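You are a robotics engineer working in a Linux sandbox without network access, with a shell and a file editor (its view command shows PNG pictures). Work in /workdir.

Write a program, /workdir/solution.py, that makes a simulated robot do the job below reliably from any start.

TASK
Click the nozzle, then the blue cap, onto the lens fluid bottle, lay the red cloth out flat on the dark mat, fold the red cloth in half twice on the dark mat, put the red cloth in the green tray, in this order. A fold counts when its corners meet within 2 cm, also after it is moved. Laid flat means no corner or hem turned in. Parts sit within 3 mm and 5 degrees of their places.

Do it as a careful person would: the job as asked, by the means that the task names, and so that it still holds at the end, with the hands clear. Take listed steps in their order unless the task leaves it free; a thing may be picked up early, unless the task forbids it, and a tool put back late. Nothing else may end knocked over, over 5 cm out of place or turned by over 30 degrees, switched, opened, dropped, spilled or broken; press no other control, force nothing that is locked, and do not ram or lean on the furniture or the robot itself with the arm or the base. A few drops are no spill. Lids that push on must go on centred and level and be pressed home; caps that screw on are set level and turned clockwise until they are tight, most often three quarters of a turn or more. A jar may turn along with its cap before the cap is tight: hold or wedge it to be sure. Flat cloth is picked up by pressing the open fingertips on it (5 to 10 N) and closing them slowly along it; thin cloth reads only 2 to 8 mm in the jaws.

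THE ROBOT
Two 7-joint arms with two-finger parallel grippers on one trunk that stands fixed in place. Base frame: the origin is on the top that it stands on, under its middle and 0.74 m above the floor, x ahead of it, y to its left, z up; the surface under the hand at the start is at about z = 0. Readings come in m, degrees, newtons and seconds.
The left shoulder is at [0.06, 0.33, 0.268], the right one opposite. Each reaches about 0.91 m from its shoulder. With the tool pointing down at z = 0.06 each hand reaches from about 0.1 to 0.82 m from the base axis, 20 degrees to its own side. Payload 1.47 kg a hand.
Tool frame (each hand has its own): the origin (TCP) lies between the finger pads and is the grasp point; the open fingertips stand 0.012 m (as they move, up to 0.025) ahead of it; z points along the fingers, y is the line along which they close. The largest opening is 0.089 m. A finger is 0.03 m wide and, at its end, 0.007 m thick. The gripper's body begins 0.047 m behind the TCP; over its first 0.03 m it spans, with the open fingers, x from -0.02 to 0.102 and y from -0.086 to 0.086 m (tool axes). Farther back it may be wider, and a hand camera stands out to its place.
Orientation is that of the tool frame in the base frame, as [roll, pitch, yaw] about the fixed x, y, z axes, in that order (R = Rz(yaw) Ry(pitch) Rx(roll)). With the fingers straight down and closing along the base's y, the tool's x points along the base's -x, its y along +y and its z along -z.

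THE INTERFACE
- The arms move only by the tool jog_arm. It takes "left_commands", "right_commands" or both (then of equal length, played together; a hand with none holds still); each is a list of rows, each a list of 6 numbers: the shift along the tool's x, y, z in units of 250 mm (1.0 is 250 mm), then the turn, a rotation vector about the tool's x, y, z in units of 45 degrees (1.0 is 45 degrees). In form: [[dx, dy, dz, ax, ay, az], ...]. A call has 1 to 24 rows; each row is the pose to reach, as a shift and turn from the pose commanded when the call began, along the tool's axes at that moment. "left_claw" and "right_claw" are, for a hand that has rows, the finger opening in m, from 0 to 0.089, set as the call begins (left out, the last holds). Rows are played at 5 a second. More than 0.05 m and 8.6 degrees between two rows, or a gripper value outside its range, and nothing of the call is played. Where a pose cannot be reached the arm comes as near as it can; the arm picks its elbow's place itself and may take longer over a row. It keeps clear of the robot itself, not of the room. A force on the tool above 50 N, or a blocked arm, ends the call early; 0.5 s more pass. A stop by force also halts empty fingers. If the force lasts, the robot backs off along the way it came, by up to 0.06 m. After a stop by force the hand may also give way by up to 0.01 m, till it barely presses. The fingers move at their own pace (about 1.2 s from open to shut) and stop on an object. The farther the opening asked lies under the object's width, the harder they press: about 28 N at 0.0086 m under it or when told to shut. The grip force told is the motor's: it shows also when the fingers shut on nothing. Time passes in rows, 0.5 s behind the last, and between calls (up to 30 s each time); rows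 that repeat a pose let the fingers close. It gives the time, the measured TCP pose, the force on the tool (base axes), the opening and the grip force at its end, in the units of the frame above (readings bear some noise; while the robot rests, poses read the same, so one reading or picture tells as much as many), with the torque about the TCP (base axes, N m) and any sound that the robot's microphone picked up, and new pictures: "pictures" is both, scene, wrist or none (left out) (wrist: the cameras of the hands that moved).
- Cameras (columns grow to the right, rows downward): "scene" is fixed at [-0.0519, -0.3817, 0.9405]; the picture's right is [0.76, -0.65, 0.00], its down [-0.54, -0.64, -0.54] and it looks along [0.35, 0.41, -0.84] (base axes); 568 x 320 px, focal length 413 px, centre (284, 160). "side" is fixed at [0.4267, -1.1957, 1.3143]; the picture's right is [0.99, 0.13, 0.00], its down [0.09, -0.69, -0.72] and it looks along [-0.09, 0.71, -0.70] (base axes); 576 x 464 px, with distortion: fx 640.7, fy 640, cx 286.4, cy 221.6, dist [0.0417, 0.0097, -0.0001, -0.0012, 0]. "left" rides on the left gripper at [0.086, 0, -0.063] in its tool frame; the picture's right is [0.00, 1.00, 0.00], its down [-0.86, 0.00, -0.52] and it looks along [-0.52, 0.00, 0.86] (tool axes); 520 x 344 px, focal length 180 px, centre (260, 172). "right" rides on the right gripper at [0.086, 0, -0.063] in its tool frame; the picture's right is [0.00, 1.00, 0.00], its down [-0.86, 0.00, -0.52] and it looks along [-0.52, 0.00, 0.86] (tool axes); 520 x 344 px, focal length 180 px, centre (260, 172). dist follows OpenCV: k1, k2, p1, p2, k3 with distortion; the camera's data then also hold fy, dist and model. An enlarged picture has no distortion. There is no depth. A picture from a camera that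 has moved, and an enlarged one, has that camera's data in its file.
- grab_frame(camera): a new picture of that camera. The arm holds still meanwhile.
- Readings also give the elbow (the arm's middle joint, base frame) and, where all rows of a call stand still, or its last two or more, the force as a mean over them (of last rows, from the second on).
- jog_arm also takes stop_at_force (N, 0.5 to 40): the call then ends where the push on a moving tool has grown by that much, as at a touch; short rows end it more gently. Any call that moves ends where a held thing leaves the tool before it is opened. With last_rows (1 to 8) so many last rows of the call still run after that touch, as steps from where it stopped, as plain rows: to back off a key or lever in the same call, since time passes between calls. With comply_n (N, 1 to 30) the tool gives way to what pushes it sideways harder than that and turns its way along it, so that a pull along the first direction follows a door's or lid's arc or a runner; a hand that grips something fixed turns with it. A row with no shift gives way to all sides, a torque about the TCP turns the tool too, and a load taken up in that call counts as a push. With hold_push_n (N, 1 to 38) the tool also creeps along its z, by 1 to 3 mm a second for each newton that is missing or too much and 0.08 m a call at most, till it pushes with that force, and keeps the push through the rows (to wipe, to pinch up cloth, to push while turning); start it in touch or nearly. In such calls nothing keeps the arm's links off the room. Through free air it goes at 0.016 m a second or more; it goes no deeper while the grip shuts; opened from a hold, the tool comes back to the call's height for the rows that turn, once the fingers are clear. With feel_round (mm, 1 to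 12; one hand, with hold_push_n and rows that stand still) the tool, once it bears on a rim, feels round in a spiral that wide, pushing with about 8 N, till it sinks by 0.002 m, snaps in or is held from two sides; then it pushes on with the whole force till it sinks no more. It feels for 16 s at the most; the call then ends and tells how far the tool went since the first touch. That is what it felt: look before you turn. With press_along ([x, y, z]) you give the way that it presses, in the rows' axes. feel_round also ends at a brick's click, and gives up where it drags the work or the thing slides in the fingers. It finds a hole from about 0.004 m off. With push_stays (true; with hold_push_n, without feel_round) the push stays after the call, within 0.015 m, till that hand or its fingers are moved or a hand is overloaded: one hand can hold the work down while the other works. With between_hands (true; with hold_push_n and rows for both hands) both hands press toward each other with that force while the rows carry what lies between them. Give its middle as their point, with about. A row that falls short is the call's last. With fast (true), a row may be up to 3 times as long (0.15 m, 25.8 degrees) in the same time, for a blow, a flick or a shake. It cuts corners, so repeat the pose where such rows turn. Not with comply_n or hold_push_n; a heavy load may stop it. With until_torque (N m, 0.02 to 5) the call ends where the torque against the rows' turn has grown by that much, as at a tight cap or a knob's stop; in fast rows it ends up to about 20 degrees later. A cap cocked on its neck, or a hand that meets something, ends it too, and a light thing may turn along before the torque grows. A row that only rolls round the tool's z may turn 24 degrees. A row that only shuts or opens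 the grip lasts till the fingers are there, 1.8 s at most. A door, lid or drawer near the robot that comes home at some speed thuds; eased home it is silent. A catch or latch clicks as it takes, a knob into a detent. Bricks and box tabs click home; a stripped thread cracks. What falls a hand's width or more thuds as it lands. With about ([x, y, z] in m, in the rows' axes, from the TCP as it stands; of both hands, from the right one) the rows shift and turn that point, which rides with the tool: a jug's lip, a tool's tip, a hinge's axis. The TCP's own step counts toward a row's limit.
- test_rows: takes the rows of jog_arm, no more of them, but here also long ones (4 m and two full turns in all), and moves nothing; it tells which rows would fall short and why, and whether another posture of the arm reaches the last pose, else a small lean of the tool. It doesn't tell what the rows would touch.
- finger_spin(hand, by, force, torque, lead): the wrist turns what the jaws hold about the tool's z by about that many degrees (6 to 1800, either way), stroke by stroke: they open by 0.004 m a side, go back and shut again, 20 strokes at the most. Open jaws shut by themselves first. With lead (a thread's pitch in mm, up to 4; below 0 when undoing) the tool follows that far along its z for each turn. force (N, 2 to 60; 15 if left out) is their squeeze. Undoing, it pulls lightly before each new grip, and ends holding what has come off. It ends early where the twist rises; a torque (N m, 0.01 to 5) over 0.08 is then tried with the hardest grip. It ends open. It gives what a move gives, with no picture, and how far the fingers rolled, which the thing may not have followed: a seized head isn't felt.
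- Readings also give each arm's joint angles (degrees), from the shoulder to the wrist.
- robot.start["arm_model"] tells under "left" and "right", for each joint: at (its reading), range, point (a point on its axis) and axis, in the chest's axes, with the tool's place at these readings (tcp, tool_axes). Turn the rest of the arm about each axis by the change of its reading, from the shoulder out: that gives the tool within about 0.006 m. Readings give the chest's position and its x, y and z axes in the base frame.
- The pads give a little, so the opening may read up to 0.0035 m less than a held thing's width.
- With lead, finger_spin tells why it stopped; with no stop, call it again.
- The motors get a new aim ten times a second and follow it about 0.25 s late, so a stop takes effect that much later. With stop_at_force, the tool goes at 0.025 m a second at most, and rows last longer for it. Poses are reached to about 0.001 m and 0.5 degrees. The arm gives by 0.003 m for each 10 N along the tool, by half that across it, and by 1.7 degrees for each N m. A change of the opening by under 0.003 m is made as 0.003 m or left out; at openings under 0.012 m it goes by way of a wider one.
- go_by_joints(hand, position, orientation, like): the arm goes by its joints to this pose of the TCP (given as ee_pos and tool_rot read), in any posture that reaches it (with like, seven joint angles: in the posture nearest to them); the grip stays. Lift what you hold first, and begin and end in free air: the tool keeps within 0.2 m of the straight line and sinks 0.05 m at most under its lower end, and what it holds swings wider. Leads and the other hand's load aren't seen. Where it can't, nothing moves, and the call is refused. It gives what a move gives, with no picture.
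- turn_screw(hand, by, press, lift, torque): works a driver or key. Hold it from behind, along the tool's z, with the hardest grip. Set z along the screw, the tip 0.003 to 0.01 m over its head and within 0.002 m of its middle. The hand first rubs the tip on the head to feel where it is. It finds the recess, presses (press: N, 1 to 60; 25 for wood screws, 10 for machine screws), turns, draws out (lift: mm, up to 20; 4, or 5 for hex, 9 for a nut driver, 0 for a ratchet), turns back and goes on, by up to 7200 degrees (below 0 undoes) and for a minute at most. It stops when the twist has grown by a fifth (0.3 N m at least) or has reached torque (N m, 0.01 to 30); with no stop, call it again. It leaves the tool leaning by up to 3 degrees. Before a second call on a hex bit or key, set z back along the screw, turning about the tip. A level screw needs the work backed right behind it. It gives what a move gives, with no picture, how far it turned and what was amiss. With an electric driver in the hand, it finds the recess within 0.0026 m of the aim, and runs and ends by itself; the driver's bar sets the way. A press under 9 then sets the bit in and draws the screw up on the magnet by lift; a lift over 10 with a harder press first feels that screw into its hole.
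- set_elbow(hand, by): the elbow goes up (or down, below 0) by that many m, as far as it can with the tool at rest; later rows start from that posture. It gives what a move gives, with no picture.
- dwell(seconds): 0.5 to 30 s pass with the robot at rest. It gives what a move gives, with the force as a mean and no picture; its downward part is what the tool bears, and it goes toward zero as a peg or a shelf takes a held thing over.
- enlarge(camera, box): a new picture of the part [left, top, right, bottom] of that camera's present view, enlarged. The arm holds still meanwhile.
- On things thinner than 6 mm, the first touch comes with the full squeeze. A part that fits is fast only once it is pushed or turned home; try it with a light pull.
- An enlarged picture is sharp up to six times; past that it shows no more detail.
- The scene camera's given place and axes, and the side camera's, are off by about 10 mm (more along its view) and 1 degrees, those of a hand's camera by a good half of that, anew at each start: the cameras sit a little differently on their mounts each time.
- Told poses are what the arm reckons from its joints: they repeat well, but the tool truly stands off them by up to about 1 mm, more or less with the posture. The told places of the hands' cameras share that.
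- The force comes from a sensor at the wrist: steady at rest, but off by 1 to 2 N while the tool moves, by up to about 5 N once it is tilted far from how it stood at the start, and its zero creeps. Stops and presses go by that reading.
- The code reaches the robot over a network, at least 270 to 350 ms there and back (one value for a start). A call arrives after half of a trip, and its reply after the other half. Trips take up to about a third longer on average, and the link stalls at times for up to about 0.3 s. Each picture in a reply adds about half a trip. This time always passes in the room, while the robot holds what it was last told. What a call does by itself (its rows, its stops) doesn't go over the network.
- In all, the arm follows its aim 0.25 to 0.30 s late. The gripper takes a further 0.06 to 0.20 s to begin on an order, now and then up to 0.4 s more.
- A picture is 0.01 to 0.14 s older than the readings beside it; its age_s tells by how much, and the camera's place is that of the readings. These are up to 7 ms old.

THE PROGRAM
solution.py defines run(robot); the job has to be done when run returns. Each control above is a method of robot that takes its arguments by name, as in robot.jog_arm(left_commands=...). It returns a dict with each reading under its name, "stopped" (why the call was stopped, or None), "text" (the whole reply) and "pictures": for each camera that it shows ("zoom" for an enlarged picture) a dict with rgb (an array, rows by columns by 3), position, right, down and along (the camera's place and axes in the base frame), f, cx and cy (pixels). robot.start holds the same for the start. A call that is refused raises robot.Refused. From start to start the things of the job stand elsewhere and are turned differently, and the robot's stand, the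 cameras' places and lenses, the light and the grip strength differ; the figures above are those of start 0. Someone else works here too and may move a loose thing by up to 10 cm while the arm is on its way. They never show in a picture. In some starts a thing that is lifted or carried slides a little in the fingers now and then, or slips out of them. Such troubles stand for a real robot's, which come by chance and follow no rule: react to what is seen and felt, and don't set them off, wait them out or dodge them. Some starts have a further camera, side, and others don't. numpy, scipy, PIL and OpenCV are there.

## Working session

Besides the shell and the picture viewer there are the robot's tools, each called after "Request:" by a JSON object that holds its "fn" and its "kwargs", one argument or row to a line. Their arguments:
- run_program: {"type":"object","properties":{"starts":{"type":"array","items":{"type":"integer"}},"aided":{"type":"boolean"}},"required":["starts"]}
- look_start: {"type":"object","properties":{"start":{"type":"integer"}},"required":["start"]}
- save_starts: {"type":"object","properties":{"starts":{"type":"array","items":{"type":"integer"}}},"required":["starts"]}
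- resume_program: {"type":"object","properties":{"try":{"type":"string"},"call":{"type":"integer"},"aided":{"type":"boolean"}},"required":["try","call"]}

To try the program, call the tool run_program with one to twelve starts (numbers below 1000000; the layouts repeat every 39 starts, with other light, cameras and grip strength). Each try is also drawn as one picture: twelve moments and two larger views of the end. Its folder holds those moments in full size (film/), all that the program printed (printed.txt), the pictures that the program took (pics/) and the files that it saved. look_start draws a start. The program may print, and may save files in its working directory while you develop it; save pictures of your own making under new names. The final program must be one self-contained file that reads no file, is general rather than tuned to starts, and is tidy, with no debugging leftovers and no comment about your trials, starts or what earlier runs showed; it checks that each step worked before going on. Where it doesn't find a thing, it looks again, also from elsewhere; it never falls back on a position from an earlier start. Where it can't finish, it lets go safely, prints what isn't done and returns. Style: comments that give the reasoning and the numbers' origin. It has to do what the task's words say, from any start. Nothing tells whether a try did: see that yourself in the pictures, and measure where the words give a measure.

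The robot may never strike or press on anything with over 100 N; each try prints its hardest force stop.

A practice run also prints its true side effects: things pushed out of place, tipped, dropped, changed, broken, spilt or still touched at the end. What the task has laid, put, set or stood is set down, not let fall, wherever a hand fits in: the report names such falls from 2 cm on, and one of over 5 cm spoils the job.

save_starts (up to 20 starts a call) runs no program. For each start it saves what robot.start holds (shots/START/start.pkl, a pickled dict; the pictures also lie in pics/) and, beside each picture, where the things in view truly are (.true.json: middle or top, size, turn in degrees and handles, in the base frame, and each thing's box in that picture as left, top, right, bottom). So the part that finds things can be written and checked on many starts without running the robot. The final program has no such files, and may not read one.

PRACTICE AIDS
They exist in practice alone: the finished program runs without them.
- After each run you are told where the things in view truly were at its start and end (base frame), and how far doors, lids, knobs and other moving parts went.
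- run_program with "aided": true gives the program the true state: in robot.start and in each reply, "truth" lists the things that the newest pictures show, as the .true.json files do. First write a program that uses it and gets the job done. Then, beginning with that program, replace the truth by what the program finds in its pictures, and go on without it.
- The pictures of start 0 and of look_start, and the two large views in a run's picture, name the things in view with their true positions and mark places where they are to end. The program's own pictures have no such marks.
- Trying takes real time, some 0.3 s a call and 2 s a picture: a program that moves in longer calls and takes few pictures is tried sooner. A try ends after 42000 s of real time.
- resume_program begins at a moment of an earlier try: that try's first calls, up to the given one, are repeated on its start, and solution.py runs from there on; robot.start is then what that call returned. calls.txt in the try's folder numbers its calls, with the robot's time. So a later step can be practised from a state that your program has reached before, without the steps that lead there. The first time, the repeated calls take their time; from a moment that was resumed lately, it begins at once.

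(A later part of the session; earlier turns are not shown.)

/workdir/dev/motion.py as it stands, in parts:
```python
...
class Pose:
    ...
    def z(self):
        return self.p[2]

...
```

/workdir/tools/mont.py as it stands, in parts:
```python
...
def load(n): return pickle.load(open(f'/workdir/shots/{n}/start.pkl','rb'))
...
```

```bash
cd /workdir && cat dev/flatten.py
```

```text
PATIENCE = 3000     # seconds of the robot's time after which no new attempt on the cloth is begun


def grips_at(shape, tip, toward):
    """Places to pinch a tip, each with the azimuth of the ridge that the jaws will raise; the best first."""
    arms = sorted(tip.arms, key=lambda arm: -arm @ toward)
    if tip.square or (shape.layered and 72 < tip.angle < 108):
        # A square corner is taken just inside one hem, best with the ridge along the line that will be
        # pulled taut; a tab stays under the outer finger, which later draws the ridge out again.
        grips = [(tip.xy + along * (0.013 + tip.turned_in) + across * 0.031, azimuth(-along))
                 for along, across in (arms, arms[::-1])]
        grips = [grip for grip in grips if shape.depth(grip[0]) > 0.007]
        if grips:
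            return grips
    # Otherwise go in toward the bulk of the cloth nearby: a crease made close to a corner stays as a dog-ear.
    cloth = shape.plan.place(np.argwhere(shape.mask)[::5, ::-1])
    inward = unit(cloth[np.linalg.norm(cloth - tip.xy, axis=1) < 0.06].mean(axis=0) - tip.xy)
    if tip.angle > 140:
        return [(tip.xy + inward * 0.031, azimuth(inward) + 90 + turn) for turn in (0, 30, -30)]
    return [(tip.xy + inward * 0.045, azimuth(-inward) + turn) for turn in (0, 35, -35)]


def pair_worth(shape, a, b):
    """How well two tips promise to open the cloth. Best are the two ends of one hem."""
    length, worth = dist(a.xy, b.xy), 0.0
    for tip, other in ((a, b), (b, a)):
        aside = np.degrees(np.arccos(np.clip(max(arm @ unit(other.xy - tip.xy) for arm in tip.arms), -1, 1)))
        worth += tip.chance * np.interp(aside, (12, 35), (2.0, 1.0))
    # Tips farther apart than a hem is long would fold the cloth to a triangle.
    return worth + np.interp(length, (0.15, 0.27, 0.305, 0.33), (0.0, 1.0, 1.0, -0.5 if shape.area < 0.4 * SIDE ** 2 else -2.5))


def hem_pairs(shape, corner):
    """(worth, corner, point) for points part of the way along a corner's two hems.

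    Hung from such a pair, the cloth lets the corner's other hem fall straight, which brings out the next corner.
    """
    for way, length in itertools.product((1, -1), (0.17, 0.2, 0.145)):
        along = shape.follow(corner, way)
        beyond = along[np.linalg.norm(shape.line[along] - corner.xy, axis=1) > length]
        if len(beyond):
            point = Tip(shape, beyond[0])
            point.angle, point.chance = 180, 0.0
            point.k = "h"  #DEV
            # Of a heap, hardly any other tip is what it seems.
            yield 2 * corner.chance + 8 * min(shape.straight_run(corner, way), 0.15) - 3 * abs(length - 0.17) \
                + (0.7 if shape.area < 0.4 * SIDE ** 2 else -0.4), corner, point


def tip_pairs(shape):
    """(worth, tip, tip) for all ways to take up a cloth that isn't open yet."""
    pairs = [(pair_worth(shape, a, b), a, b) for a, b in itertools.combinations(shape.tips, 2)]
    return pairs + [pair for tip in shape.tips if tip.chance > 0.4 for pair in hem_pairs(shape, tip)]


def side_pairs(shape, avoid):
    """(worth, corner, corner) for the four sides of an open cloth. The side toward `avoid` had better hang free."""
    tips = [shape.corner_tip(k) for k in range(4)]
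    return [(5 + a.chance + b.chance - (a.turned_in > 0) - (b.turned_in > 0) - unit(a.xy + b.xy - 2 * shape.middle) @ avoid, a, b)
            for a, b in zip(tips, np.roll(tips, -1))]


class Flattener(ClothWork):
    """Lays the cloth out flat on the mat."""

    def __init__(self, bench):
        super().__init__(bench)
        self.random = np.random.default_rng(0)
        self.begin()
        # The flat cloth is to lie as far right as tray and bottle allow, for the right arm's reach.
        mat = self.room.mat
        for y in np.arange(max(mat.middle[1] - 0.06, 0.10), mat.middle[1] + 0.08, 0.01):
            sheet = Rectangle((0.41, y), 0, (SIDE + 0.08, SIDE))
            hem = np.linspace(*sheet.corners()[2:], 9)
            if self.room.tray.outside(hem).min() > 0.04 and sheet.outside(self.room.things["bottle"]) > 0.07:
                break
        self.place = sheet.middle

    def begin(self):
        self.areas, self.missed = [], []        # the areas that led to a hang, and where a pinch came up empty
        self.chanciness = 0.0                   # grows with every hang, so that no choice is repeated for ever
        self.rehung = 0                         # how often the open cloth has been hung anew with this face up
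        self.forget_lie()

    def forget_lie(self):
        """Drop what is known about the way the cloth lies now."""
        self.last_held, self.held_side, self.turned = [], np.zeros(2), False
        self.swept, self.swept_ears, self.pulls = [], [], 0

    def lay_flat(self, loose):
        """Spread the cloth by its best corners until it lies open, then sweep out what is left.

        After a fold that failed, `loose` tells where the cloth's own corners lie.
        """
        self.begin()
        setbacks = 0
        for count in itertools.count():
            if self.bench.reading["time"] > PATIENCE:
                raise Failed("the cloth would not lie flat")
            shape = self.view(tag="flat")
            try:
                if count == 0 and loose and shape.area < 0.6 * SIDE ** 2:
                    self.unfold(shape, loose)
                elif setbacks % 4 == 3:
                    # Three moves in a row have gone amiss where the cloth lies now.
                    self.fetch(shape)
                elif not self.lies_open(shape):
                    self.open_up(shape)
                elif not self.touch_up(shape, 0.0004 * np.clip(count - 2, 0, 5)):
                    return shape
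                setbacks = 0
            except Setback as setback:
                print("Trying again:", setback)
                setbacks += 1

    def lies_open(self, shape):
        # Turned over, the cloth has the strip that was held lying on its top, and is that much shorter.
        area, side = (0.64, 0.18) if self.turned else (0.78, 0.21)
        return shape.area > area * SIDE ** 2 and shape.sides.min() > side and shape.missing.max() < 0.06

    def unfold(self, shape, loose):
        """Lift a strip by the top layer at its two loose corners, or a packet at its one."""
        shape.layered = True
        for tip in shape.tips:
            tip.chance = np.exp(-min(dist(tip.xy, xy) for xy in loose) / 0.06)
        self.hang_anew(shape, tip_pairs(shape) if len(loose) == 2 else [])

    def open_up(self, shape):
        """Hang a cloth that lies in folds from its most promising tips."""
        area = shape.area / SIDE ** 2
        stuck = any(area < before + 0.03 for before in self.areas[-1:])
        self.areas.append(area)
        self.rehung = 0
        if area < 0.6 and len(self.areas) > 3 and max(self.areas[-3:]) < max(self.areas[:-3]) + 0.03:
            # Three times in vain: the hands keep taking several layers at once. Hung from one layer, the others drop.
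            shape.layered, self.areas = True, []
            return self.hang_anew(shape, [])
        # The same two tips again would only bring the same result.
        self.hang_anew(shape, [(worth - 2.0 * (stuck and self.was_held(a.xy) and self.was_held(b.xy)), a, b)
                               for worth, a, b in tip_pairs(shape)])

    def was_held(self, xy):
        return any(dist(xy, held) < 0.07 for held in self.last_held)

    def touch_up(self, shape, slack):
        """Do the one thing that the open cloth needs most. False if it lies flat already.

        Creases add up with handling and shorten the cloth, so its measures may fall short by some slack.
        """
        on_mat = self.room.mat.outside(shape.line).max() < 0.002 + 2 * slack and self.room.tray.outside(shape.line).min() > 0.005
        faults, turn_over = self.faults(shape, 0.02), False
        LOG("FAULTS", [(round(1000 * f[0]), f[1], f[2]) for f in faults if f[0] > 0.008], "angles", shape.angles.round(), "on mat", on_mat, "rehung", self.rehung)  #DEV
        # A large flap falls open when the cloth hangs; a small one has set, and is swept open if it lies on top.
        if on_mat and (self.turned or self.rehung or max(self.faults(shape, 0.16))[0] < 0.028):
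            if self.sweep_ear(shape):
                return True
            if not self.turned and not shape.ears.any():
                if self.sweep_worst(shape, faults):
                    return True
                # Creases shorten a lane a little, but a turned hem costs 15 mm and 5 % of the area.
                if max(faults)[0] < 0.015 + slack:
                    self.pulls += 1
                    if self.pulls <= 3 and self.square_up(shape):
                        return True
                    if shape.diagonals.min() > DIAGONAL - 0.01 - slack and shape.hems.min() > SIDE - 0.01 - slack \
                            and shape.area > (SIDE - 0.0007 - slack) ** 2:
                        return False
            # What has hung free and been swept, and is still there, is folded under: it has to come to the top.
            has_set = any(not self.was_held(corner) for corner in shape.corners[shape.ears & (shape.angles > 119)])
            turn_over = not self.turned and (has_set or self.rehung >= 2 and (shape.ears.any() or max(faults)[0] > 0.012))
        self.rehung, self.areas = 0 if turn_over else self.rehung + 1, []
        self.hang_anew(shape, side_pairs(shape, self.held_side * (3.0 if self.turned else 0.4)), turn_over)
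        return True

    def hang_anew(self, shape, pairs, turn_over=False):
        """Spread the cloth by two tips, or if no two can be had, fetch it by one."""
        for poses, path, way in itertools.islice(self.plan_spread(shape, pairs, turn_over), 4):
            if self.feasible(poses, path):
                return self.spread(poses, path, way, shape.layered, turn_over)
        self.fetch(shape)

    def get_over(self, poses):
        try:
            self.hover(poses)
        except Setback:
            return False
        return True

    def feasible(self, poses, path):
        """Bring the hands over their grips, and ask the robot whether it could go on from there."""
        return self.get_over(poses) and self.bench.can_go({hand: [poses[hand]] + steps for hand, steps in by_hand(path).items()})

    def fetch(self, shape):
        """Lift the cloth by one tip, so that it unfolds by its weight, and draw it out on the mat."""
        options = []
        for tip in shape.tips:
            worth = tip.chance + 0.2 * self.random.random()
            for xy, ridge in grips_at(shape, tip, tip.arms[0])[:2]:
                for hand in HANDS:
                    for yaw in (ridge, ridge + 180):
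                        pose = astride(hand, xy, yaw)
                        # In the end the cloth trails behind the hand as it lay, with the same face up.
                        last = pose.yaw + wrap(azimuth(-self.DRAW[hand]) - azimuth(tip.inward))
                        twist = abs(last - arm_azimuth(hand, self.place))
                        if self.grip_room({hand: pose}) > 0:
                            cost = np.linalg.norm(pose.lean) / 30 + max(twist - 100, 0) / 200 + arm_radius(hand, xy)
                            options.append((worth - cost - 30 * strain({hand: pose}), hand, pose, last))
        if not options:
            raise Failed("the cloth shows no tip to take it by")
        _, hand, pose, last = max(options, key=lambda option: option[0])
        mark(self, [pose.xy], "fetch " + hand[0]); LOG("FETCH", hand)  #DEV
        self.hover({hand: pose})
        if self.pinch({hand: pose}, shape.layered):
            self.forget_lie()
            self.draw_out(hand, last)
        else:
            self.withdraw([hand])

    DRAW = {"left": heading(80), "right": heading(-80)}     # each hand draws toward its own side

    def draw_out(self, hand, yaw):
        """Carry the cloth, hanging from one hand, to the other side of the mat and draw it back across."""
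        bench, way = self.bench, self.DRAW[hand]
        held = bench.aim[hand].but(lean=(0, 0))
        yaw = np.clip(yaw, *(arm_azimuth(hand, self.place) + np.array([-125, 125])))
        middle = self.room.mat.middle
        ends = [Pose(self.place + way * 0.15 + (-0.05, 0.03 + aside), 0.03, yaw) for aside in np.arange(0, 0.08, 0.01)]
        end = max(ends, key=lambda end: min(self.room.margin({hand: within_reach(hand, end.but(xy=end.xy + way * 0.02))}), 0.008)).xy
        start = end - way * 0.335
        start[1] = np.clip(start[1], middle[1] - 0.13, bench.parking["left"].xy[1] - 0.22)
        # Hanging by a corner the cloth is 0.41 m long; from 0.54 m it clears the bottle.
        high = [held.but(z=0.25), held.but(z=0.54), Pose((held.xy + start) / 2, 0.54, (held.yaw + yaw) / 2),
                Pose(start, 0.48, yaw)]
        self.carry([{hand: pose} for pose in high], rest=5)
        low = [Pose(start + way * 0.01, 0.40, yaw)] + [Pose(end + way * run, z, yaw) for run, z in ((-0.025, 0.07), (0.005, 0.045), (0, 0.03))]
        self.carry([{hand: pose} for pose in low], speed=0.15)
        self.unpinch([hand], way)
        self.room.things["cloth"] = self.place

    def plan_spread(self, shape, offers, turn_over):
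        """Grips on pairs of tips that the two hands can take, with the way to carry them; the most promising first."""
        pairs = []
        for worth, a, b in offers:
            missed = sum(min(dist(xy, a.xy), dist(xy, b.xy)) < 0.05 for xy in self.missed)
            # The arms are cramped where they draw the cloth toward the robot.
            cramped = shape.area > 0.5 * SIDE ** 2 and unit(2 * shape.middle - a.xy - b.xy)[0] > 0.4 and not turn_over
            if dist(a.xy, b.xy) > 0.12 and worth > 0:
                pairs.append((worth + self.chanciness * self.random.random() - missed - 0.7 * cramped, a, b))
        self.chanciness = min(self.chanciness + 0.1, 0.5)
        for _, a, b in sorted(pairs, key=lambda pair: -pair[0])[:12]:
            ways = [*self.ways_to_hang(shape, a, b, turn_over), *self.ways_to_hang(shape, b, a, turn_over)]
            if ways:
                LOG("PAIR", a.k, b.k, round(dist(a.xy, b.xy), 2), "worth %.2f" % _, "over", turn_over)  #DEV
                yield max(ways, key=lambda option: option[0])[1:]

    def stances(self, shape, hand, tip, toward):
        """(cost, pose) for the ways in which a hand can stand on a tip."""
        for rank, (xy, ridge) in enumerate(grips_at(shape, tip, toward)):
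            for flip, lean in itertools.product((0, 180), (0, 12)):
                # Hands that stand close have to lean away from each other.
                pose = astride(hand, xy, ridge + flip, heading(ridge) * lean * np.sign(heading(ridge) @ toward))
                if self.grip_room({hand: pose}) > 0.002:
                    yield rank / 200 + flip / 90000 + np.linalg.norm(pose.lean) / 1500, pose

    def ways_to_hang(self, shape, left, right, turn_over):
< truncated lines 267-385 >
...ay = unit(end - start)
            rough = shape.roughness(end - way * 0.08, end - way * 0.006)
            in_vain = [was for xy, along, was in swept if was < shortfall + 0.004
                       and dist(xy, end) < 0.06 and (along @ way > 0.7 or shortfall > 0.014)]
            if shortfall > 0.008 and not in_vain and sum(was < shortfall + 0.004 for _, _, was in swept[-2:]) < 2:
                options.append((shortfall + 2 * cut + rough / 50 + 0.004 * way @ self.held_side, shortfall, start, end))
        for _, shortfall, start, end in sorted(options, key=lambda option: -option[0]) if len(swept) < 6 else []:
            if self.sweep_lane(shape, start, end, shortfall):
                swept.append((end, unit(end - start), shortfall))
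                return True
        return False

    def sweep_lane(self, shape, start, end, shortfall):
        """Sweep out a lane's far end, with both hands or else with one. False if there is no room for either."""
        way, length = unit(end - start), dist(start, end)
        # The finger starts behind the free edge of anything that is folded back, as far as the
        # 0.125 m between the hands allow, and runs out past the hem.
        pin = np.clip(length - 0.2, 0.022, 0.045)
        begin = max(length - shortfall - 0.035, pin + 0.125)
        return self.sweep(*(start + way * run for run in (pin, begin, min(SIDE + 0.012, length + 0.07))), shape.middle) \
            or self.smooth(end - way * (min(shortfall, 0.03) + 0.025), way)

    def smooth(self, start, way):
        """Press the shut fingers on the cloth and open them: the rear one holds it, the front one sweeps."""
        bench, opening, options = self.bench, 0.069, []
        for hand, turn in itertools.product(HANDS, (90, -90)):
            first = astride(hand, start, azimuth(way) + turn)
            last = first.but(xy=first.xy + way * opening / 2)
            room = min(self.grip_room({hand: first}), self.grip_room({hand: last}))
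            options.append((min(room, 0.015) - strain({hand: first}) - (room < 0), room, hand, first, last))
        _, room, hand, first, last = max(options, key=lambda option: option[0])
        LOG("SMOOTH room %.3f" % room, hand, start, way)  #DEV
        if room < 0 or not self.get_over({hand: first}):
            return False
        mark(self, [start, start + way * opening], "smooth")  #DEV
        self.set_on({hand: first}, 0.012)
        bench.stay([hand], 2, hold_push_n=5)
        # The fingertips draw back as they part; in steps, the push keeps up with that.
        for share in (0.4, 0.7, 1.0):
            bench.move({hand: first.toward(last, share).but(z=bench.aim[hand].z)},
                       speed=0.035, rest=1, hold_push_n=5, claw=share * opening)
        self.withdraw([hand])
        return True

    def sweep(self, pin, start, end, middle):
        """Hold the cloth down with one hand and slide the other's fingertips over it. False if they can't."""
        bench, way, options = self.bench, unit(end - start), []
        inward = left_of(way) * np.sign(left_of(way) @ (middle - pin))
        # The arms don't cross.
        hands = [hand for hand, side in zip(HANDS, (1, -1)) if side * (end - pin)[1] > -0.08]
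        for hand, (inset, back) in itertools.product(hands, ((0.0, 0), (0.0, 14), (0.03, 14))):
            # The hand that holds may lean back toward its shoulder, out of the other arm's way.
            held = heading(arm_azimuth(OTHER[hand], pin)) * back
            for lean, side, turn in np.ndindex(3, 2, 4):
                poses = {hand: by_fingertips(hand, start, azimuth(way) + 90 + 180 * side, way * 12 * lean),
                         OTHER[hand]: by_fingertips(OTHER[hand], pin + inward * inset, azimuth(way) + 90 * turn, held)}
                last = within_reach(hand, poses[hand].but(xy=poses[hand].xy + end - start))
                room = min(self.grip_room(poses), self.grip_room({**poses, hand: last}))
                options.append((min(room, 0.015) - strain(poses) - inset / 3 - (room < 0), room, hand, poses, last))
        _, room, hand, poses, last = max(options, key=lambda option: option[0])
        LOG("SWEEP room %.3f" % room, hand, start, end)  #DEV
        if room < 0 or not self.get_over(poses):
            return False
        mark(self, [start, end], "sweep")  #DEV
        self.set_on(poses, 0.012)
        bench.stay([OTHER[hand]], 3, hold_push_n=8)
        bench.stay([hand], 2, hold_push_n=3)
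        bench.move({hand: last.but(z=bench.aim[hand].z)}, speed=0.04, rest=1, hold_push_n=3)
        # A finger that drags much harder than it presses has caught in a wrinkle, and would lift the cloth.
        if -bench.force(hand)[:2] @ way > 5:
            LOG("SNAG", bench.force(hand))  #DEV
            bench.shift([hand], -way * 0.015, 0.003, speed=0.05)
            bench.stay(HANDS, 2, claw=0.025)
        self.withdraw(HANDS)
        return True

    def square_up(self, shape):
        """Pull the shorter diagonal out: a woven cloth keeps a skew, which would part the folded corners."""
        diagonals = shape.diagonals
        LOG("SKEW", diagonals)  #DEV
        if np.ptp(diagonals) < 0.007 and diagonals.min() > DIAGONAL - 0.008:
            return False
        ends = shape.corners[int(np.argmin(diagonals))::2]
        for a, b in (ends, ends[::-1]):
            way = unit(b - a)
            if self.sweep(a + way * 0.04, b - way * 0.04, b + way * (np.ptp(diagonals) / 2 + 0.006 - 0.04), shape.middle):
                return True
        return False
```

```bash
cd /workdir && for s in 113 30 53 67 64; do echo == $s; grep -E "HEIGHTS|FOLD1|^OFF|OFF |STAGE| ST |^ST " runs/109_start$s/log.txt | cut -c1-170 | head -14; done
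```

```text
== 113
STAGE flat
HEIGHTS [ 4.7  7.1  0.7 -0.9] true [5, 10, 1, 1] at [47, 136, -133, -43] par [-0.0058 -0.5957]
FOLD1 125 [0.4644 0.2017] -177 tilt 35
OFF before 1 e [144, -144, 142, -147] u [141, 148, -150, -144]
OFF hung 1 e [19, 4, 16, -19] u [139, 147, -149, -140] z [38, 33, 36, 34] top 0.179 spread 36
OFF laid 1 e [-131, -145, -135, -137] u [128, 146, -152, -148] z [1, 1, 3, 7] top 0.019 spread 23
OFF released 1 e [-128, -142, -132, -135] u [128, 146, -152, -147] z [1, 1, 3, 7] top 0.008 spread 23
STAGE strip spread 23 True box [148.9 301.1] miss 5.4
OFF before 2 e [149, 144, -149, -130] u [-135, -138, -137, -123]
ST hung   way   9  18 -26  -1 | u  12  -2 -13   3 | z  -4  -1  -4  10 | OI  15 FB  10   9 | ptp 25 spread 46 | at -15 -184 w 15
ST free   way   8   8   1 -17 | u  10  -6 -15  11 | z  -4   3   0  -1 | OI  21 FB   8  -2 | ptp 26 spread 32 | at -11 -170 w 216
STAGE packet spread 32 False box [150.3 157.7] miss 11.6
ST hung   way  -4  17  -6  -7 | u  36 -30 -33  28 | z  -9   6   1   4 | OI  64 FB   3   8 | ptp 70 spread 71 | at  -4 -180 w 15
ST free   way   3  -0  -0  -2 | u  40 -35 -38  33 | z   0   0   0  -2 | OI  74 FB   3   7 | ptp 79 spread 79 | at  11 -170 w 216
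== 30
STAGE flat
HEIGHTS [ 0.2  7.9 -0.7 -0.8] true [2, 12, 1, 1] at [48, 137, -133, -43] par [-0.0187 -0.4707]
FOLD1 125 [0.4658 0.2009] -178 tilt 35
OFF before 1 e [145, -146, 149, -143] u [143, 146, -146, -147]
OFF hung 1 e [13, -1, 17, -16] u [138, 148, -145, -144] z [38, 30, 33, 34] top 0.18 spread 33
OFF laid 1 e [-132, -149, -136, -136] u [127, 143, -151, -150] z [1, 1, 2, 6] top 0.019 spread 24
OFF released 1 e [-129, -146, -133, -133] u [127, 143, -151, -150] z [1, 1, 2, 6] top 0.012 spread 24
STAGE strip spread 24 True box [152.3 301.9] miss 4.2
OFF before 2 e [145, 145, -149, -132] u [-140, -140, -141, -123]
ST hung   way   2  12 -14  -1 | u   5  -5  -6   6 | z  -6  -3  -5  15 | OI  11 FB   1  -1 | ptp 12 spread 27 | at -19 -188 w 31
ST free   way   9   7   1 -18 | u   5  -7  -9  11 | z   0   2  -3   1 | OI  16 FB   1  -7 | ptp 20 spread 31 | at -24 -171 w 222
STAGE packet spread 31 False box [151.4 159.9] miss 9.6
ST hung   way   4  10 -13  -1 | u   9  -2 -10   4 | z  -6  -4  -5  14 | OI  12 FB   8   5 | ptp 19 spread 26 | at -13 -182 w 27
ST free   way   9   4   2 -14 | u   7  -3 -11   6 | z   0   4  -4  -1 | OI  13 FB   8   2 | ptp 18 spread 23 | at -21 -170 w 215
== 53
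STAGE flat
HEIGHTS [-4.5 -3.3 -1.1 -0.4] true [1, 17, 1, 1] at [52, 143, -128, -39] par [ 0.0044 -0.5899]
FOLD1 125 [0.4449 0.1911] 97 tilt 35
OFF before 1 e [149, -137, 146, -144] u [148, 148, -148, -141]
OFF hung 1 e [8, -26, 1, -14] u [148, 148, -146, -142] z [34, 42, 33, 33] top 0.18 spread 35
OFF laid 1 e [-146, -142, -138, -140] u [145, 146, -149, -146] z [1, 17, 1, 1] top 0.019 spread 17
OFF released 1 e [-143, -138, -135, -137] u [145, 144, -149, -146] z [1, 19, 1, 1] top 0.019 spread 19
STAGE strip spread 19 True box [148.8 303.8] miss 1.8
OFF before 2 e [150, 147, -143, -144] u [-131, -134, -136, -140]
ST hung   way  14  15 -22  -7 | u   6  -2  -9   6 | z  -2   1   4  -3 | OI  12 FB   7   0 | ptp 15 spread 40 | at -21 -189 w 23
ST free   way   3   2  -6   1 | u   5  -3  -3   1 | z   2   5  -5  -2 | OI   5 FB  -0   4 | ptp  7 spread 13 | at -12 -169 w 216
STAGE packet spread 13 True box [150.7 156. ] miss 3.8
ST hung   way  10  13 -18  -6 | u   4  -1  -4   1 | z  -1   2   2  -3 | OI   5 FB   3   3 | ptp  8 spread 31 | at -19 -182 w 29
ST free   way  10   9 -31  11 | u  -2  -7  18  -9 | z  -0   1  -0  -0 | OI -11 FB -25   7 | ptp 27 spread 50 | at -16 -174 w 220
== 67
STAGE flat
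HEIGHTS [-1.4 -0.6 -3.3 10.5] true [1, 1, 1, 7] at [44, 132, -137, -48] par [-0.0076 -0.5842]
FOLD1 125 [0.4359 0.2025] 88 tilt 35
OFF before 1 e [146, -149, 144, -147] u [146, 139, -149, -149]
OFF hung 1 e [3, -3, 4, -2] u [146, 136, -148, -151] z [31, 31, 33, 34] top 0.18 spread 11
OFF laid 1 e [-146, -148, -139, -138] u [146, 136, -152, -153] z [1, 2, 1, 5] top 0.02 spread 10
OFF released 1 e [-143, -145, -136, -135] u [146, 136, -152, -153] z [1, 2, 1, 5] top 0.009 spread 10
STAGE strip spread 10 True box [150.6 304.7] miss 3.7
OFF before 2 e [146, 146, -143, -153] u [-142, -142, -137, -135]
ST hung   way   6  10  -9  -6 | u   5  -5  -5   5 | z  -1   1   4  -2 | OI  10 FB  -0   0 | ptp 10 spread 19 | at -22 -194 w 23
ST free   way   5   5 -10  -1 | u   8  -6 -16  14 | z  -2  -0  -2   4 | OI  22 FB  10  -7 | ptp 31 spread 32 | at  -9 -173 w 215
STAGE packet spread 32 False box [154.9 159.1] miss 11.1
ST hung   way   2   6  -9   1 | u   5 -10  -7  11 | z  -3   1   3  -1 | OI  16 FB  -3  -6 | ptp 21 spread 21 | at -11 -184 w 50
ST free   way   4   2  -7   1 | u   5 -10  -8  13 | z  -2  -0  -2   4 | OI  18 FB  -1  -8 | ptp 23 spread 24 | at -13 -173 w 215
== 64
STAGE flat
HEIGHTS [ 0.  -0.7  2.6  9.5] true [1, 1, 1, 11] at [45, 136, -133, -45] par [-0.0083 -0.6106]
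FOLD1 125 [0.4745 0.2413] 90 tilt 35
OFF before 1 e [148, -141, 142, -138] u [146, 148, -140, -144]
OFF hung 1 e [-6, -7, 20, 4] u [147, 164, -130, -128] z [49, 56, 40, 33] top 0.191 spread 18
OFF laid 1 e [-130, -121, -119, -134] u [147, 161, -146, -135] z [3, 1, 1, 3] top 0.028 spread 18
OFF released 1 e [-128, -119, -116, -125] u [146, 159, -145, -136] z [3, 1, 1, 3] top 0.013 spread 16
STAGE strip spread 16 True box [150.9 305.2] miss 9.8
OFF before 2 e [151, 142, -153, -140] u [-131, -140, -131, -140]
ST hung   way   9  34 -19 -24 | u  32 -21 -24  12 | z -11   1  15  -6 | OI  44 FB   3  20 | ptp 56 spread 68 | at  -0 -185 w 20
ST free   way  13   7 -10 -10 | u  25 -19 -37  32 | z   0   0   0   0 | OI  57 FB  18  -7 | ptp 69 spread 69 | at  26 -174 w 220
STAGE packet spread 69 False box [149.4 192.8] miss 24.1
STAGE flat
HEIGHTS [-0.6 -0.9 -0.5  8.9] true [1, 1, 3, 13] at [48, 138, -132, -43] par [-0.0011 -0.5633]
```

```bash
cd /workdir && cat > tools/curl.py <<'EOF'
import sys,glob,pickle,re,numpy as np
for run in sys.argv[1:]:
  for d in sorted(glob.glob(f'runs/{run}_start*')):
    try: D=pickle.load(open(d+'/data.pkl','rb'))
    except Exception as e: continue
    L=open(d+'/log.txt').read().split('\n'); acts={}; n=0
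    for l in L:
        w=l.split()
        if not w: continue
        if w[0]=='LOOK': n=int(w[1])
        elif w[0] in('PAIR',): acts[n]='H(%s%s%s)'%(w[1],w[2],'o' if w[-1]=='True' else '')
        elif w[0] in('FETCH','SWEEP','SMOOTH','EAR','SKEW','FOLD1'): acts[n]=(acts.get(n,'')+w[0][:2]) if w[0][:2] not in acts.get(n,'') else acts[n]
    out=[];hi=0
    for x in D:
        if x['tag']!='flat' : continue
        t=x['truth']; z=(np.array(t['own_corners'])[:,2]*1000).round().astype(int)
        if t['lies_open'] and t['lies_open']>0.85: out.append('%s %s'%(','.join(map(str,z)),acts.get(x['n'],''))); hi=max(hi,z.max()) if 'FO' in acts.get(x['n'],'') else hi
        else: out.append('.')
    if hi>=7: print(d[5:],' | '.join(out)[:700])
EOF
python3 tools/curl.py 090 091 109; sed -n 267,385p dev/flatten.py
```

```text
090_start17 . | . | . | 1,3,13,1 SWSM | 1,3,14,1 SKSW | 1,3,13,2 SKFO
090_start35 . | . | 1,5,3,2 SW | 1,5,1,1 SKSW | 1,6,1,1 SKSW | 1,6,1,1 SKFO | . | . | 1,20,1,1 SW | 1,8,1,1 SW | 1,9,1,1 SKSW | 1,9,1,1 SKFO
091_start22 . | . | . | 8,3,1,1 SKSW | 7,3,1,1 SKFO | . | . | . | 4,5,3,1 SW | 3,4,2,1 SW | 3,6,3,1 
091_start34 . | . | 1,1,1,5 H(c3c0) | 1,1,1,5 SW | 1,2,1,5 H(c0c1) | 1,1,12,1 SW | 1,4,14,2 SW | 1,4,7,1 H(c3c0) | 1,5,7,1 SW | 1,4,7,1 SKSW | 1,3,7,1 SKFO
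109_start113 . | . | . | 16,1,1,1 SW | 16,1,1,1 H(c1c2o) | . | . | 1,8,4,1 SKSW | 1,10,5,1 SKFO | . | . | . | 1,9,1,1 SW | 1,9,1,1 SW | 1,9,1,2 SKSW | 1,9,1,2 SKFO
109_start30 . | . | . | 3,1,1,1 SW | 1,1,1,1 SW | 1,1,1,1 SW | 3,4,1,1 H(c0c1) | 2,1,1,1 SW | 1,1,1,1 SW | 1,1,1,1 H(c0c1o) | 1,14,3,16 SW | 1,17,3,15 H(c1c2) | 1,9,3,2 SW | 1,12,2,3 SKSW | 1,12,2,1 SKFO
109_start50 . | . | . | . | 1,15,1,1 H(c3c0) | 1,5,1,1 SW | 1,4,1,1 SW | 4,4,1,1 H(c2c3o) | . | 2,1,1,11 SWSM | 1,1,1,11 SW | 1,1,1,9 SW | 1,1,1,13 SWSM | 2,1,1,51 H(c3c0) | 3,1,1,13 SW | 5,1,1,14 H(c0c1o) | . | . | 2,8,1,1 SW | 1,8,1,1 SKFO | .
109_start53 . | . | 3,1,1,1 H(c3c0) | 1,1,1,9 SW | 1,1,1,9 SW | 1,1,1,9 SW | 1,1,1,9 SW | 1,1,1,9 H(c0c1) | 1,2,1,8 SWSM | 1,2,1,8 SW | 1,2,1,9 SW | 1,2,1,8 SW | 1,2,1,8 H(c3c0o) | . | 18,1,1,1 SW | 18,1,1,1 SW | 17,1,1,1 SKSW | 17,1,1,1 SKFO
109_start62 . | . | . | . | 1,1,1,5 SW | 1,1,1,4 SW | 1,1,1,3 SW | 1,1,1,5 H(c0c1) | 1,1,1,1 SW | 1,1,1,1 SW | 1,1,1,1 H(c0c1) | 1,9,1,1 SW | 1,9,1,1 SW | 1,9,1,1 SKFO
109_start64 . | . | 11,1,1,1 SWSM | 11,1,1,1 SKFO | . | . | . | . | . | . | . | 3,1,4,14 SW | 3,1,1,13 SW | 3,1,1,13 SKFO
109_start67 . | . | 1,1,1,1 H(c3c0) | 1,1,1,11 SKSW | 1,1,1,11 H(c0c1) | 1,1,1,11 SW | 1,1,1,7 SW | 1,1,1,7 SKSW | 1,1,1,7 SKFO | . | . | . | . | 1,1,1,11 
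        """Workable ways (score, grips, path, direction of the lay) for these tips in these hands."""
        line = unit(left.xy - right.xy)
        if abs(wrap(90 - azimuth(line))) > 115:
            return
        stances = itertools.product(self.stances(shape, "left", left, -line), self.stances(shape, "right", right, line))
        grips = ((a + b, dict(zip(HANDS, poses))) for (a, b), poses in
                 sorted((tuple(zip(*pair)) for pair in stances), key=lambda pair: sum(pair[0])))
        for cost, poses in itertools.islice((grip for grip in grips if self.grip_room(grip[1]) > 0.002), 6):
            # Drawn on the way that it already trails, the cloth keeps the same face up.
            middle, turn = midpoint(poses), wrap(90 - bearing(poses))
            way = 1 if ((middle - shape.middle) @ heading(-turn) > -0.02) != turn_over else -1
            hang = np.array([0.225 if way > 0 else self.room.mat.middle[0] + 0.19, self.place[1]])
            # Off the mat the cloth goes up first, to pass over the bottle.
            shares = np.linspace(0, 1, 7) ** (1 if self.room.mat.outside(shape.middle) < 0 else 2.2)
            slack = np.clip(width(poses) - 0.2, 0, 0.02)
            path = [carried(upright(poses), middle + (hang - middle) * t, z, turn * t, -slack)
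                    for t, z in zip(shares, (0.14, 0.25, 0.36, 0.38, 0.38, 0.38, 0.38))]
            # Near the end of its range a wrist stops turning along, and the cloth twists instead.
            twist = 0.0
            for step, share in zip(path, shares):
                for hand, limits in (("left", (-150, 140)), ("right", (-105, 190))):
                    free, middle_yaw = step[hand].yaw, arm_azimuth(hand, step[hand].xy)
                    yaw = free + (np.clip(free, *limits) - free) * min(1, 3 * share)
                    step[hand].yaw = np.clip(yaw, middle_yaw - 163, middle_yaw + 163)
                    twist = max(twist, abs(step[hand].yaw - free))
            steps = [poses] + [eased(step) for step in path]
            halfway = [{hand: a[hand].toward(b[hand], 0.5) for hand in HANDS} for a, b in zip(steps, steps[1:])]
            room = min(self.path_room(path), *(self.room.margin(step) + 0.005 for step in halfway))
            if room > 0.002:
                room = min(room, 0.01) + min(self.path_room(self.lay_path(path[-1], way, self.place[1])[-1:]), 0) / 2
                yield room + way / 300 - (abs(turn) + 10 * twist) / 30000 - cost, poses, path, way

    def lay_path(self, poses, way, y):
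        """Steps that draw the hanging cloth down; the last is where the hands end after letting go.

        Its lower hem hangs 0.275 m under the hands and first skims the mat, which uncurls it. Drawing it up
        to 0.04 m farther than it is long, as the mat allows, pulls pleats out. The hands land moving a little
        backward, so that the tab beyond the jaws is not tucked under.
        """
        far = min(self.room.mat.middle[0] - 0.07, 0.315)
        steps = ((0.0, 0.283), (0.06, 0.258), (0.125, 0.2), ((0.125 + far) / 2, 0.12), (far, 0.045), (far - 0.003, 0.03), (far + 0.02, 0.03))
        return [carried(upright(poses), np.array([midpoint(poses)[0] + way * run, y]), z) for run, z in steps]

    def pull_taut(self):
        """Part the hands until the cloth between them pulls with 2 N, then ease off."""
        bench = self.bench
        poses = dict(bench.aim)
        middle, z = midpoint(poses), poses["left"].z
        # Grips on opposite corners are 0.35 m apart; a pull along that line would skew the weave.
        bench.move(carried(poses, middle, z, wider=0.34 - width(poses)), speed=0.025, stop_at_force=2)
        return carried(poses, middle, z, wider=width(bench.aim) - 0.005 - width(poses))

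    def spread(self, poses, path, way, layered, turn_over):
        """Hang the cloth from two tips, pull them apart and draw it down flat across the mat."""
        bench = self.bench
        mark(self, [p.xy for p in poses.values()], "way %d" % way); LOG("WAY", way)  #DEV
        held = self.pinch(poses, layered)
        self.missed = [] if len(held) == 2 else self.missed + [poses[hand].xy for hand in HANDS if hand not in held]
        if len(held) < 2:
            return self.unpinch(HANDS)
        self.forget_lie()
        single = [hand for hand in HANDS if self.holds_one_layer(hand)]
        if layered and len(single) == 1:
            # Two hands would only lay the fold down as it is; hung from one layer, it falls open.
            self.unpinch([OTHER[single[0]]])
            return self.go_on_alone(single)
        self.carry(path)
        taut = self.pull_taut()
        held = self.holding(HANDS)
        LOG("TAUT %.3f" % width(taut), held)  #DEV
        if len(held) < 2:
            return self.go_on_alone(held)
        bench.move(taut, rest=5)
        lays = [self.lay_path(taut, way, self.place[1] + aside) for aside in np.arange(0, 0.09, 0.01)]
        lay = max(lays, key=lambda lay: min(self.path_room(lay[3:]), 0.008))
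        # The arms cut corners, so they rest before they turn back.
        self.carry(lay[:-2], speed=0.15, rest=1)
        self.carry(lay[-2:-1], speed=0.06)
        self.last_held, self.held_side, self.turned = [pose.xy for pose in lay[-1].values()], np.array([way, 0.0]), turn_over
        self.unpinch(HANDS, self.held_side)
        self.room.things["cloth"] = midpoint(lay[-1]) - self.held_side * 0.13

    def go_on_alone(self, held):
        """Send the empty hands aside, and draw the cloth out with the one that still holds it."""
        for hand in HANDS:
            if hand not in held:
                self.bench.park(hand)
        for hand in held:
            self.draw_out(hand, self.bench.aim[hand].yaw)

    @staticmethod
    def faults(shape, inset):
        """(shortfall, side, share) for the lanes along the middle and so far inside both hems, toward each side."""
        return [(SIDE - np.ptp(shape.span(*shape.lane(side, share))), side, share)
                for side in range(4) for share in (inset, 0.5, 1 - inset)]

    def sweep_ear(self, shape):
        """Sweep once along a hem and out over a dog-ear. True if anything was done."""
        for k in np.flatnonzero(shape.ears):
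            corner = shape.corners[k]
            under_strip = self.turned and (corner - shape.middle) @ self.held_side > 0
            if under_strip or any(dist(corner, xy) < 0.06 for xy in self.swept_ears):
                continue
            self.swept_ears.append(corner)
            # The hands work best side by side.
            lanes = sorted((shape.lane(k, 0.06), shape.lane(k - 1, 0.94)), key=lambda lane: abs(lane[1][0] - lane[0][0]))
            if self.sweep_lane(shape, *lanes[0], 1.5 * shape.missing[k]):
                return True
        return False

    def sweep_worst(self, shape, faults):
        """Sweep along the lane that falls shortest, unless that has proved of no use. True if anything was done."""
        options, swept = [], self.swept
        for shortfall, side, share in faults:
            start, end = shape.lane(side, share)
            # The fault lies at the end where the outline falls back, or else where the shading is uneven.
            cut = dist(start, end) - shape.span(start, end)[1]
            start, end = shape.lane(side, np.clip(share, 0.06, 0.94))
            way = unit(end - start)
```

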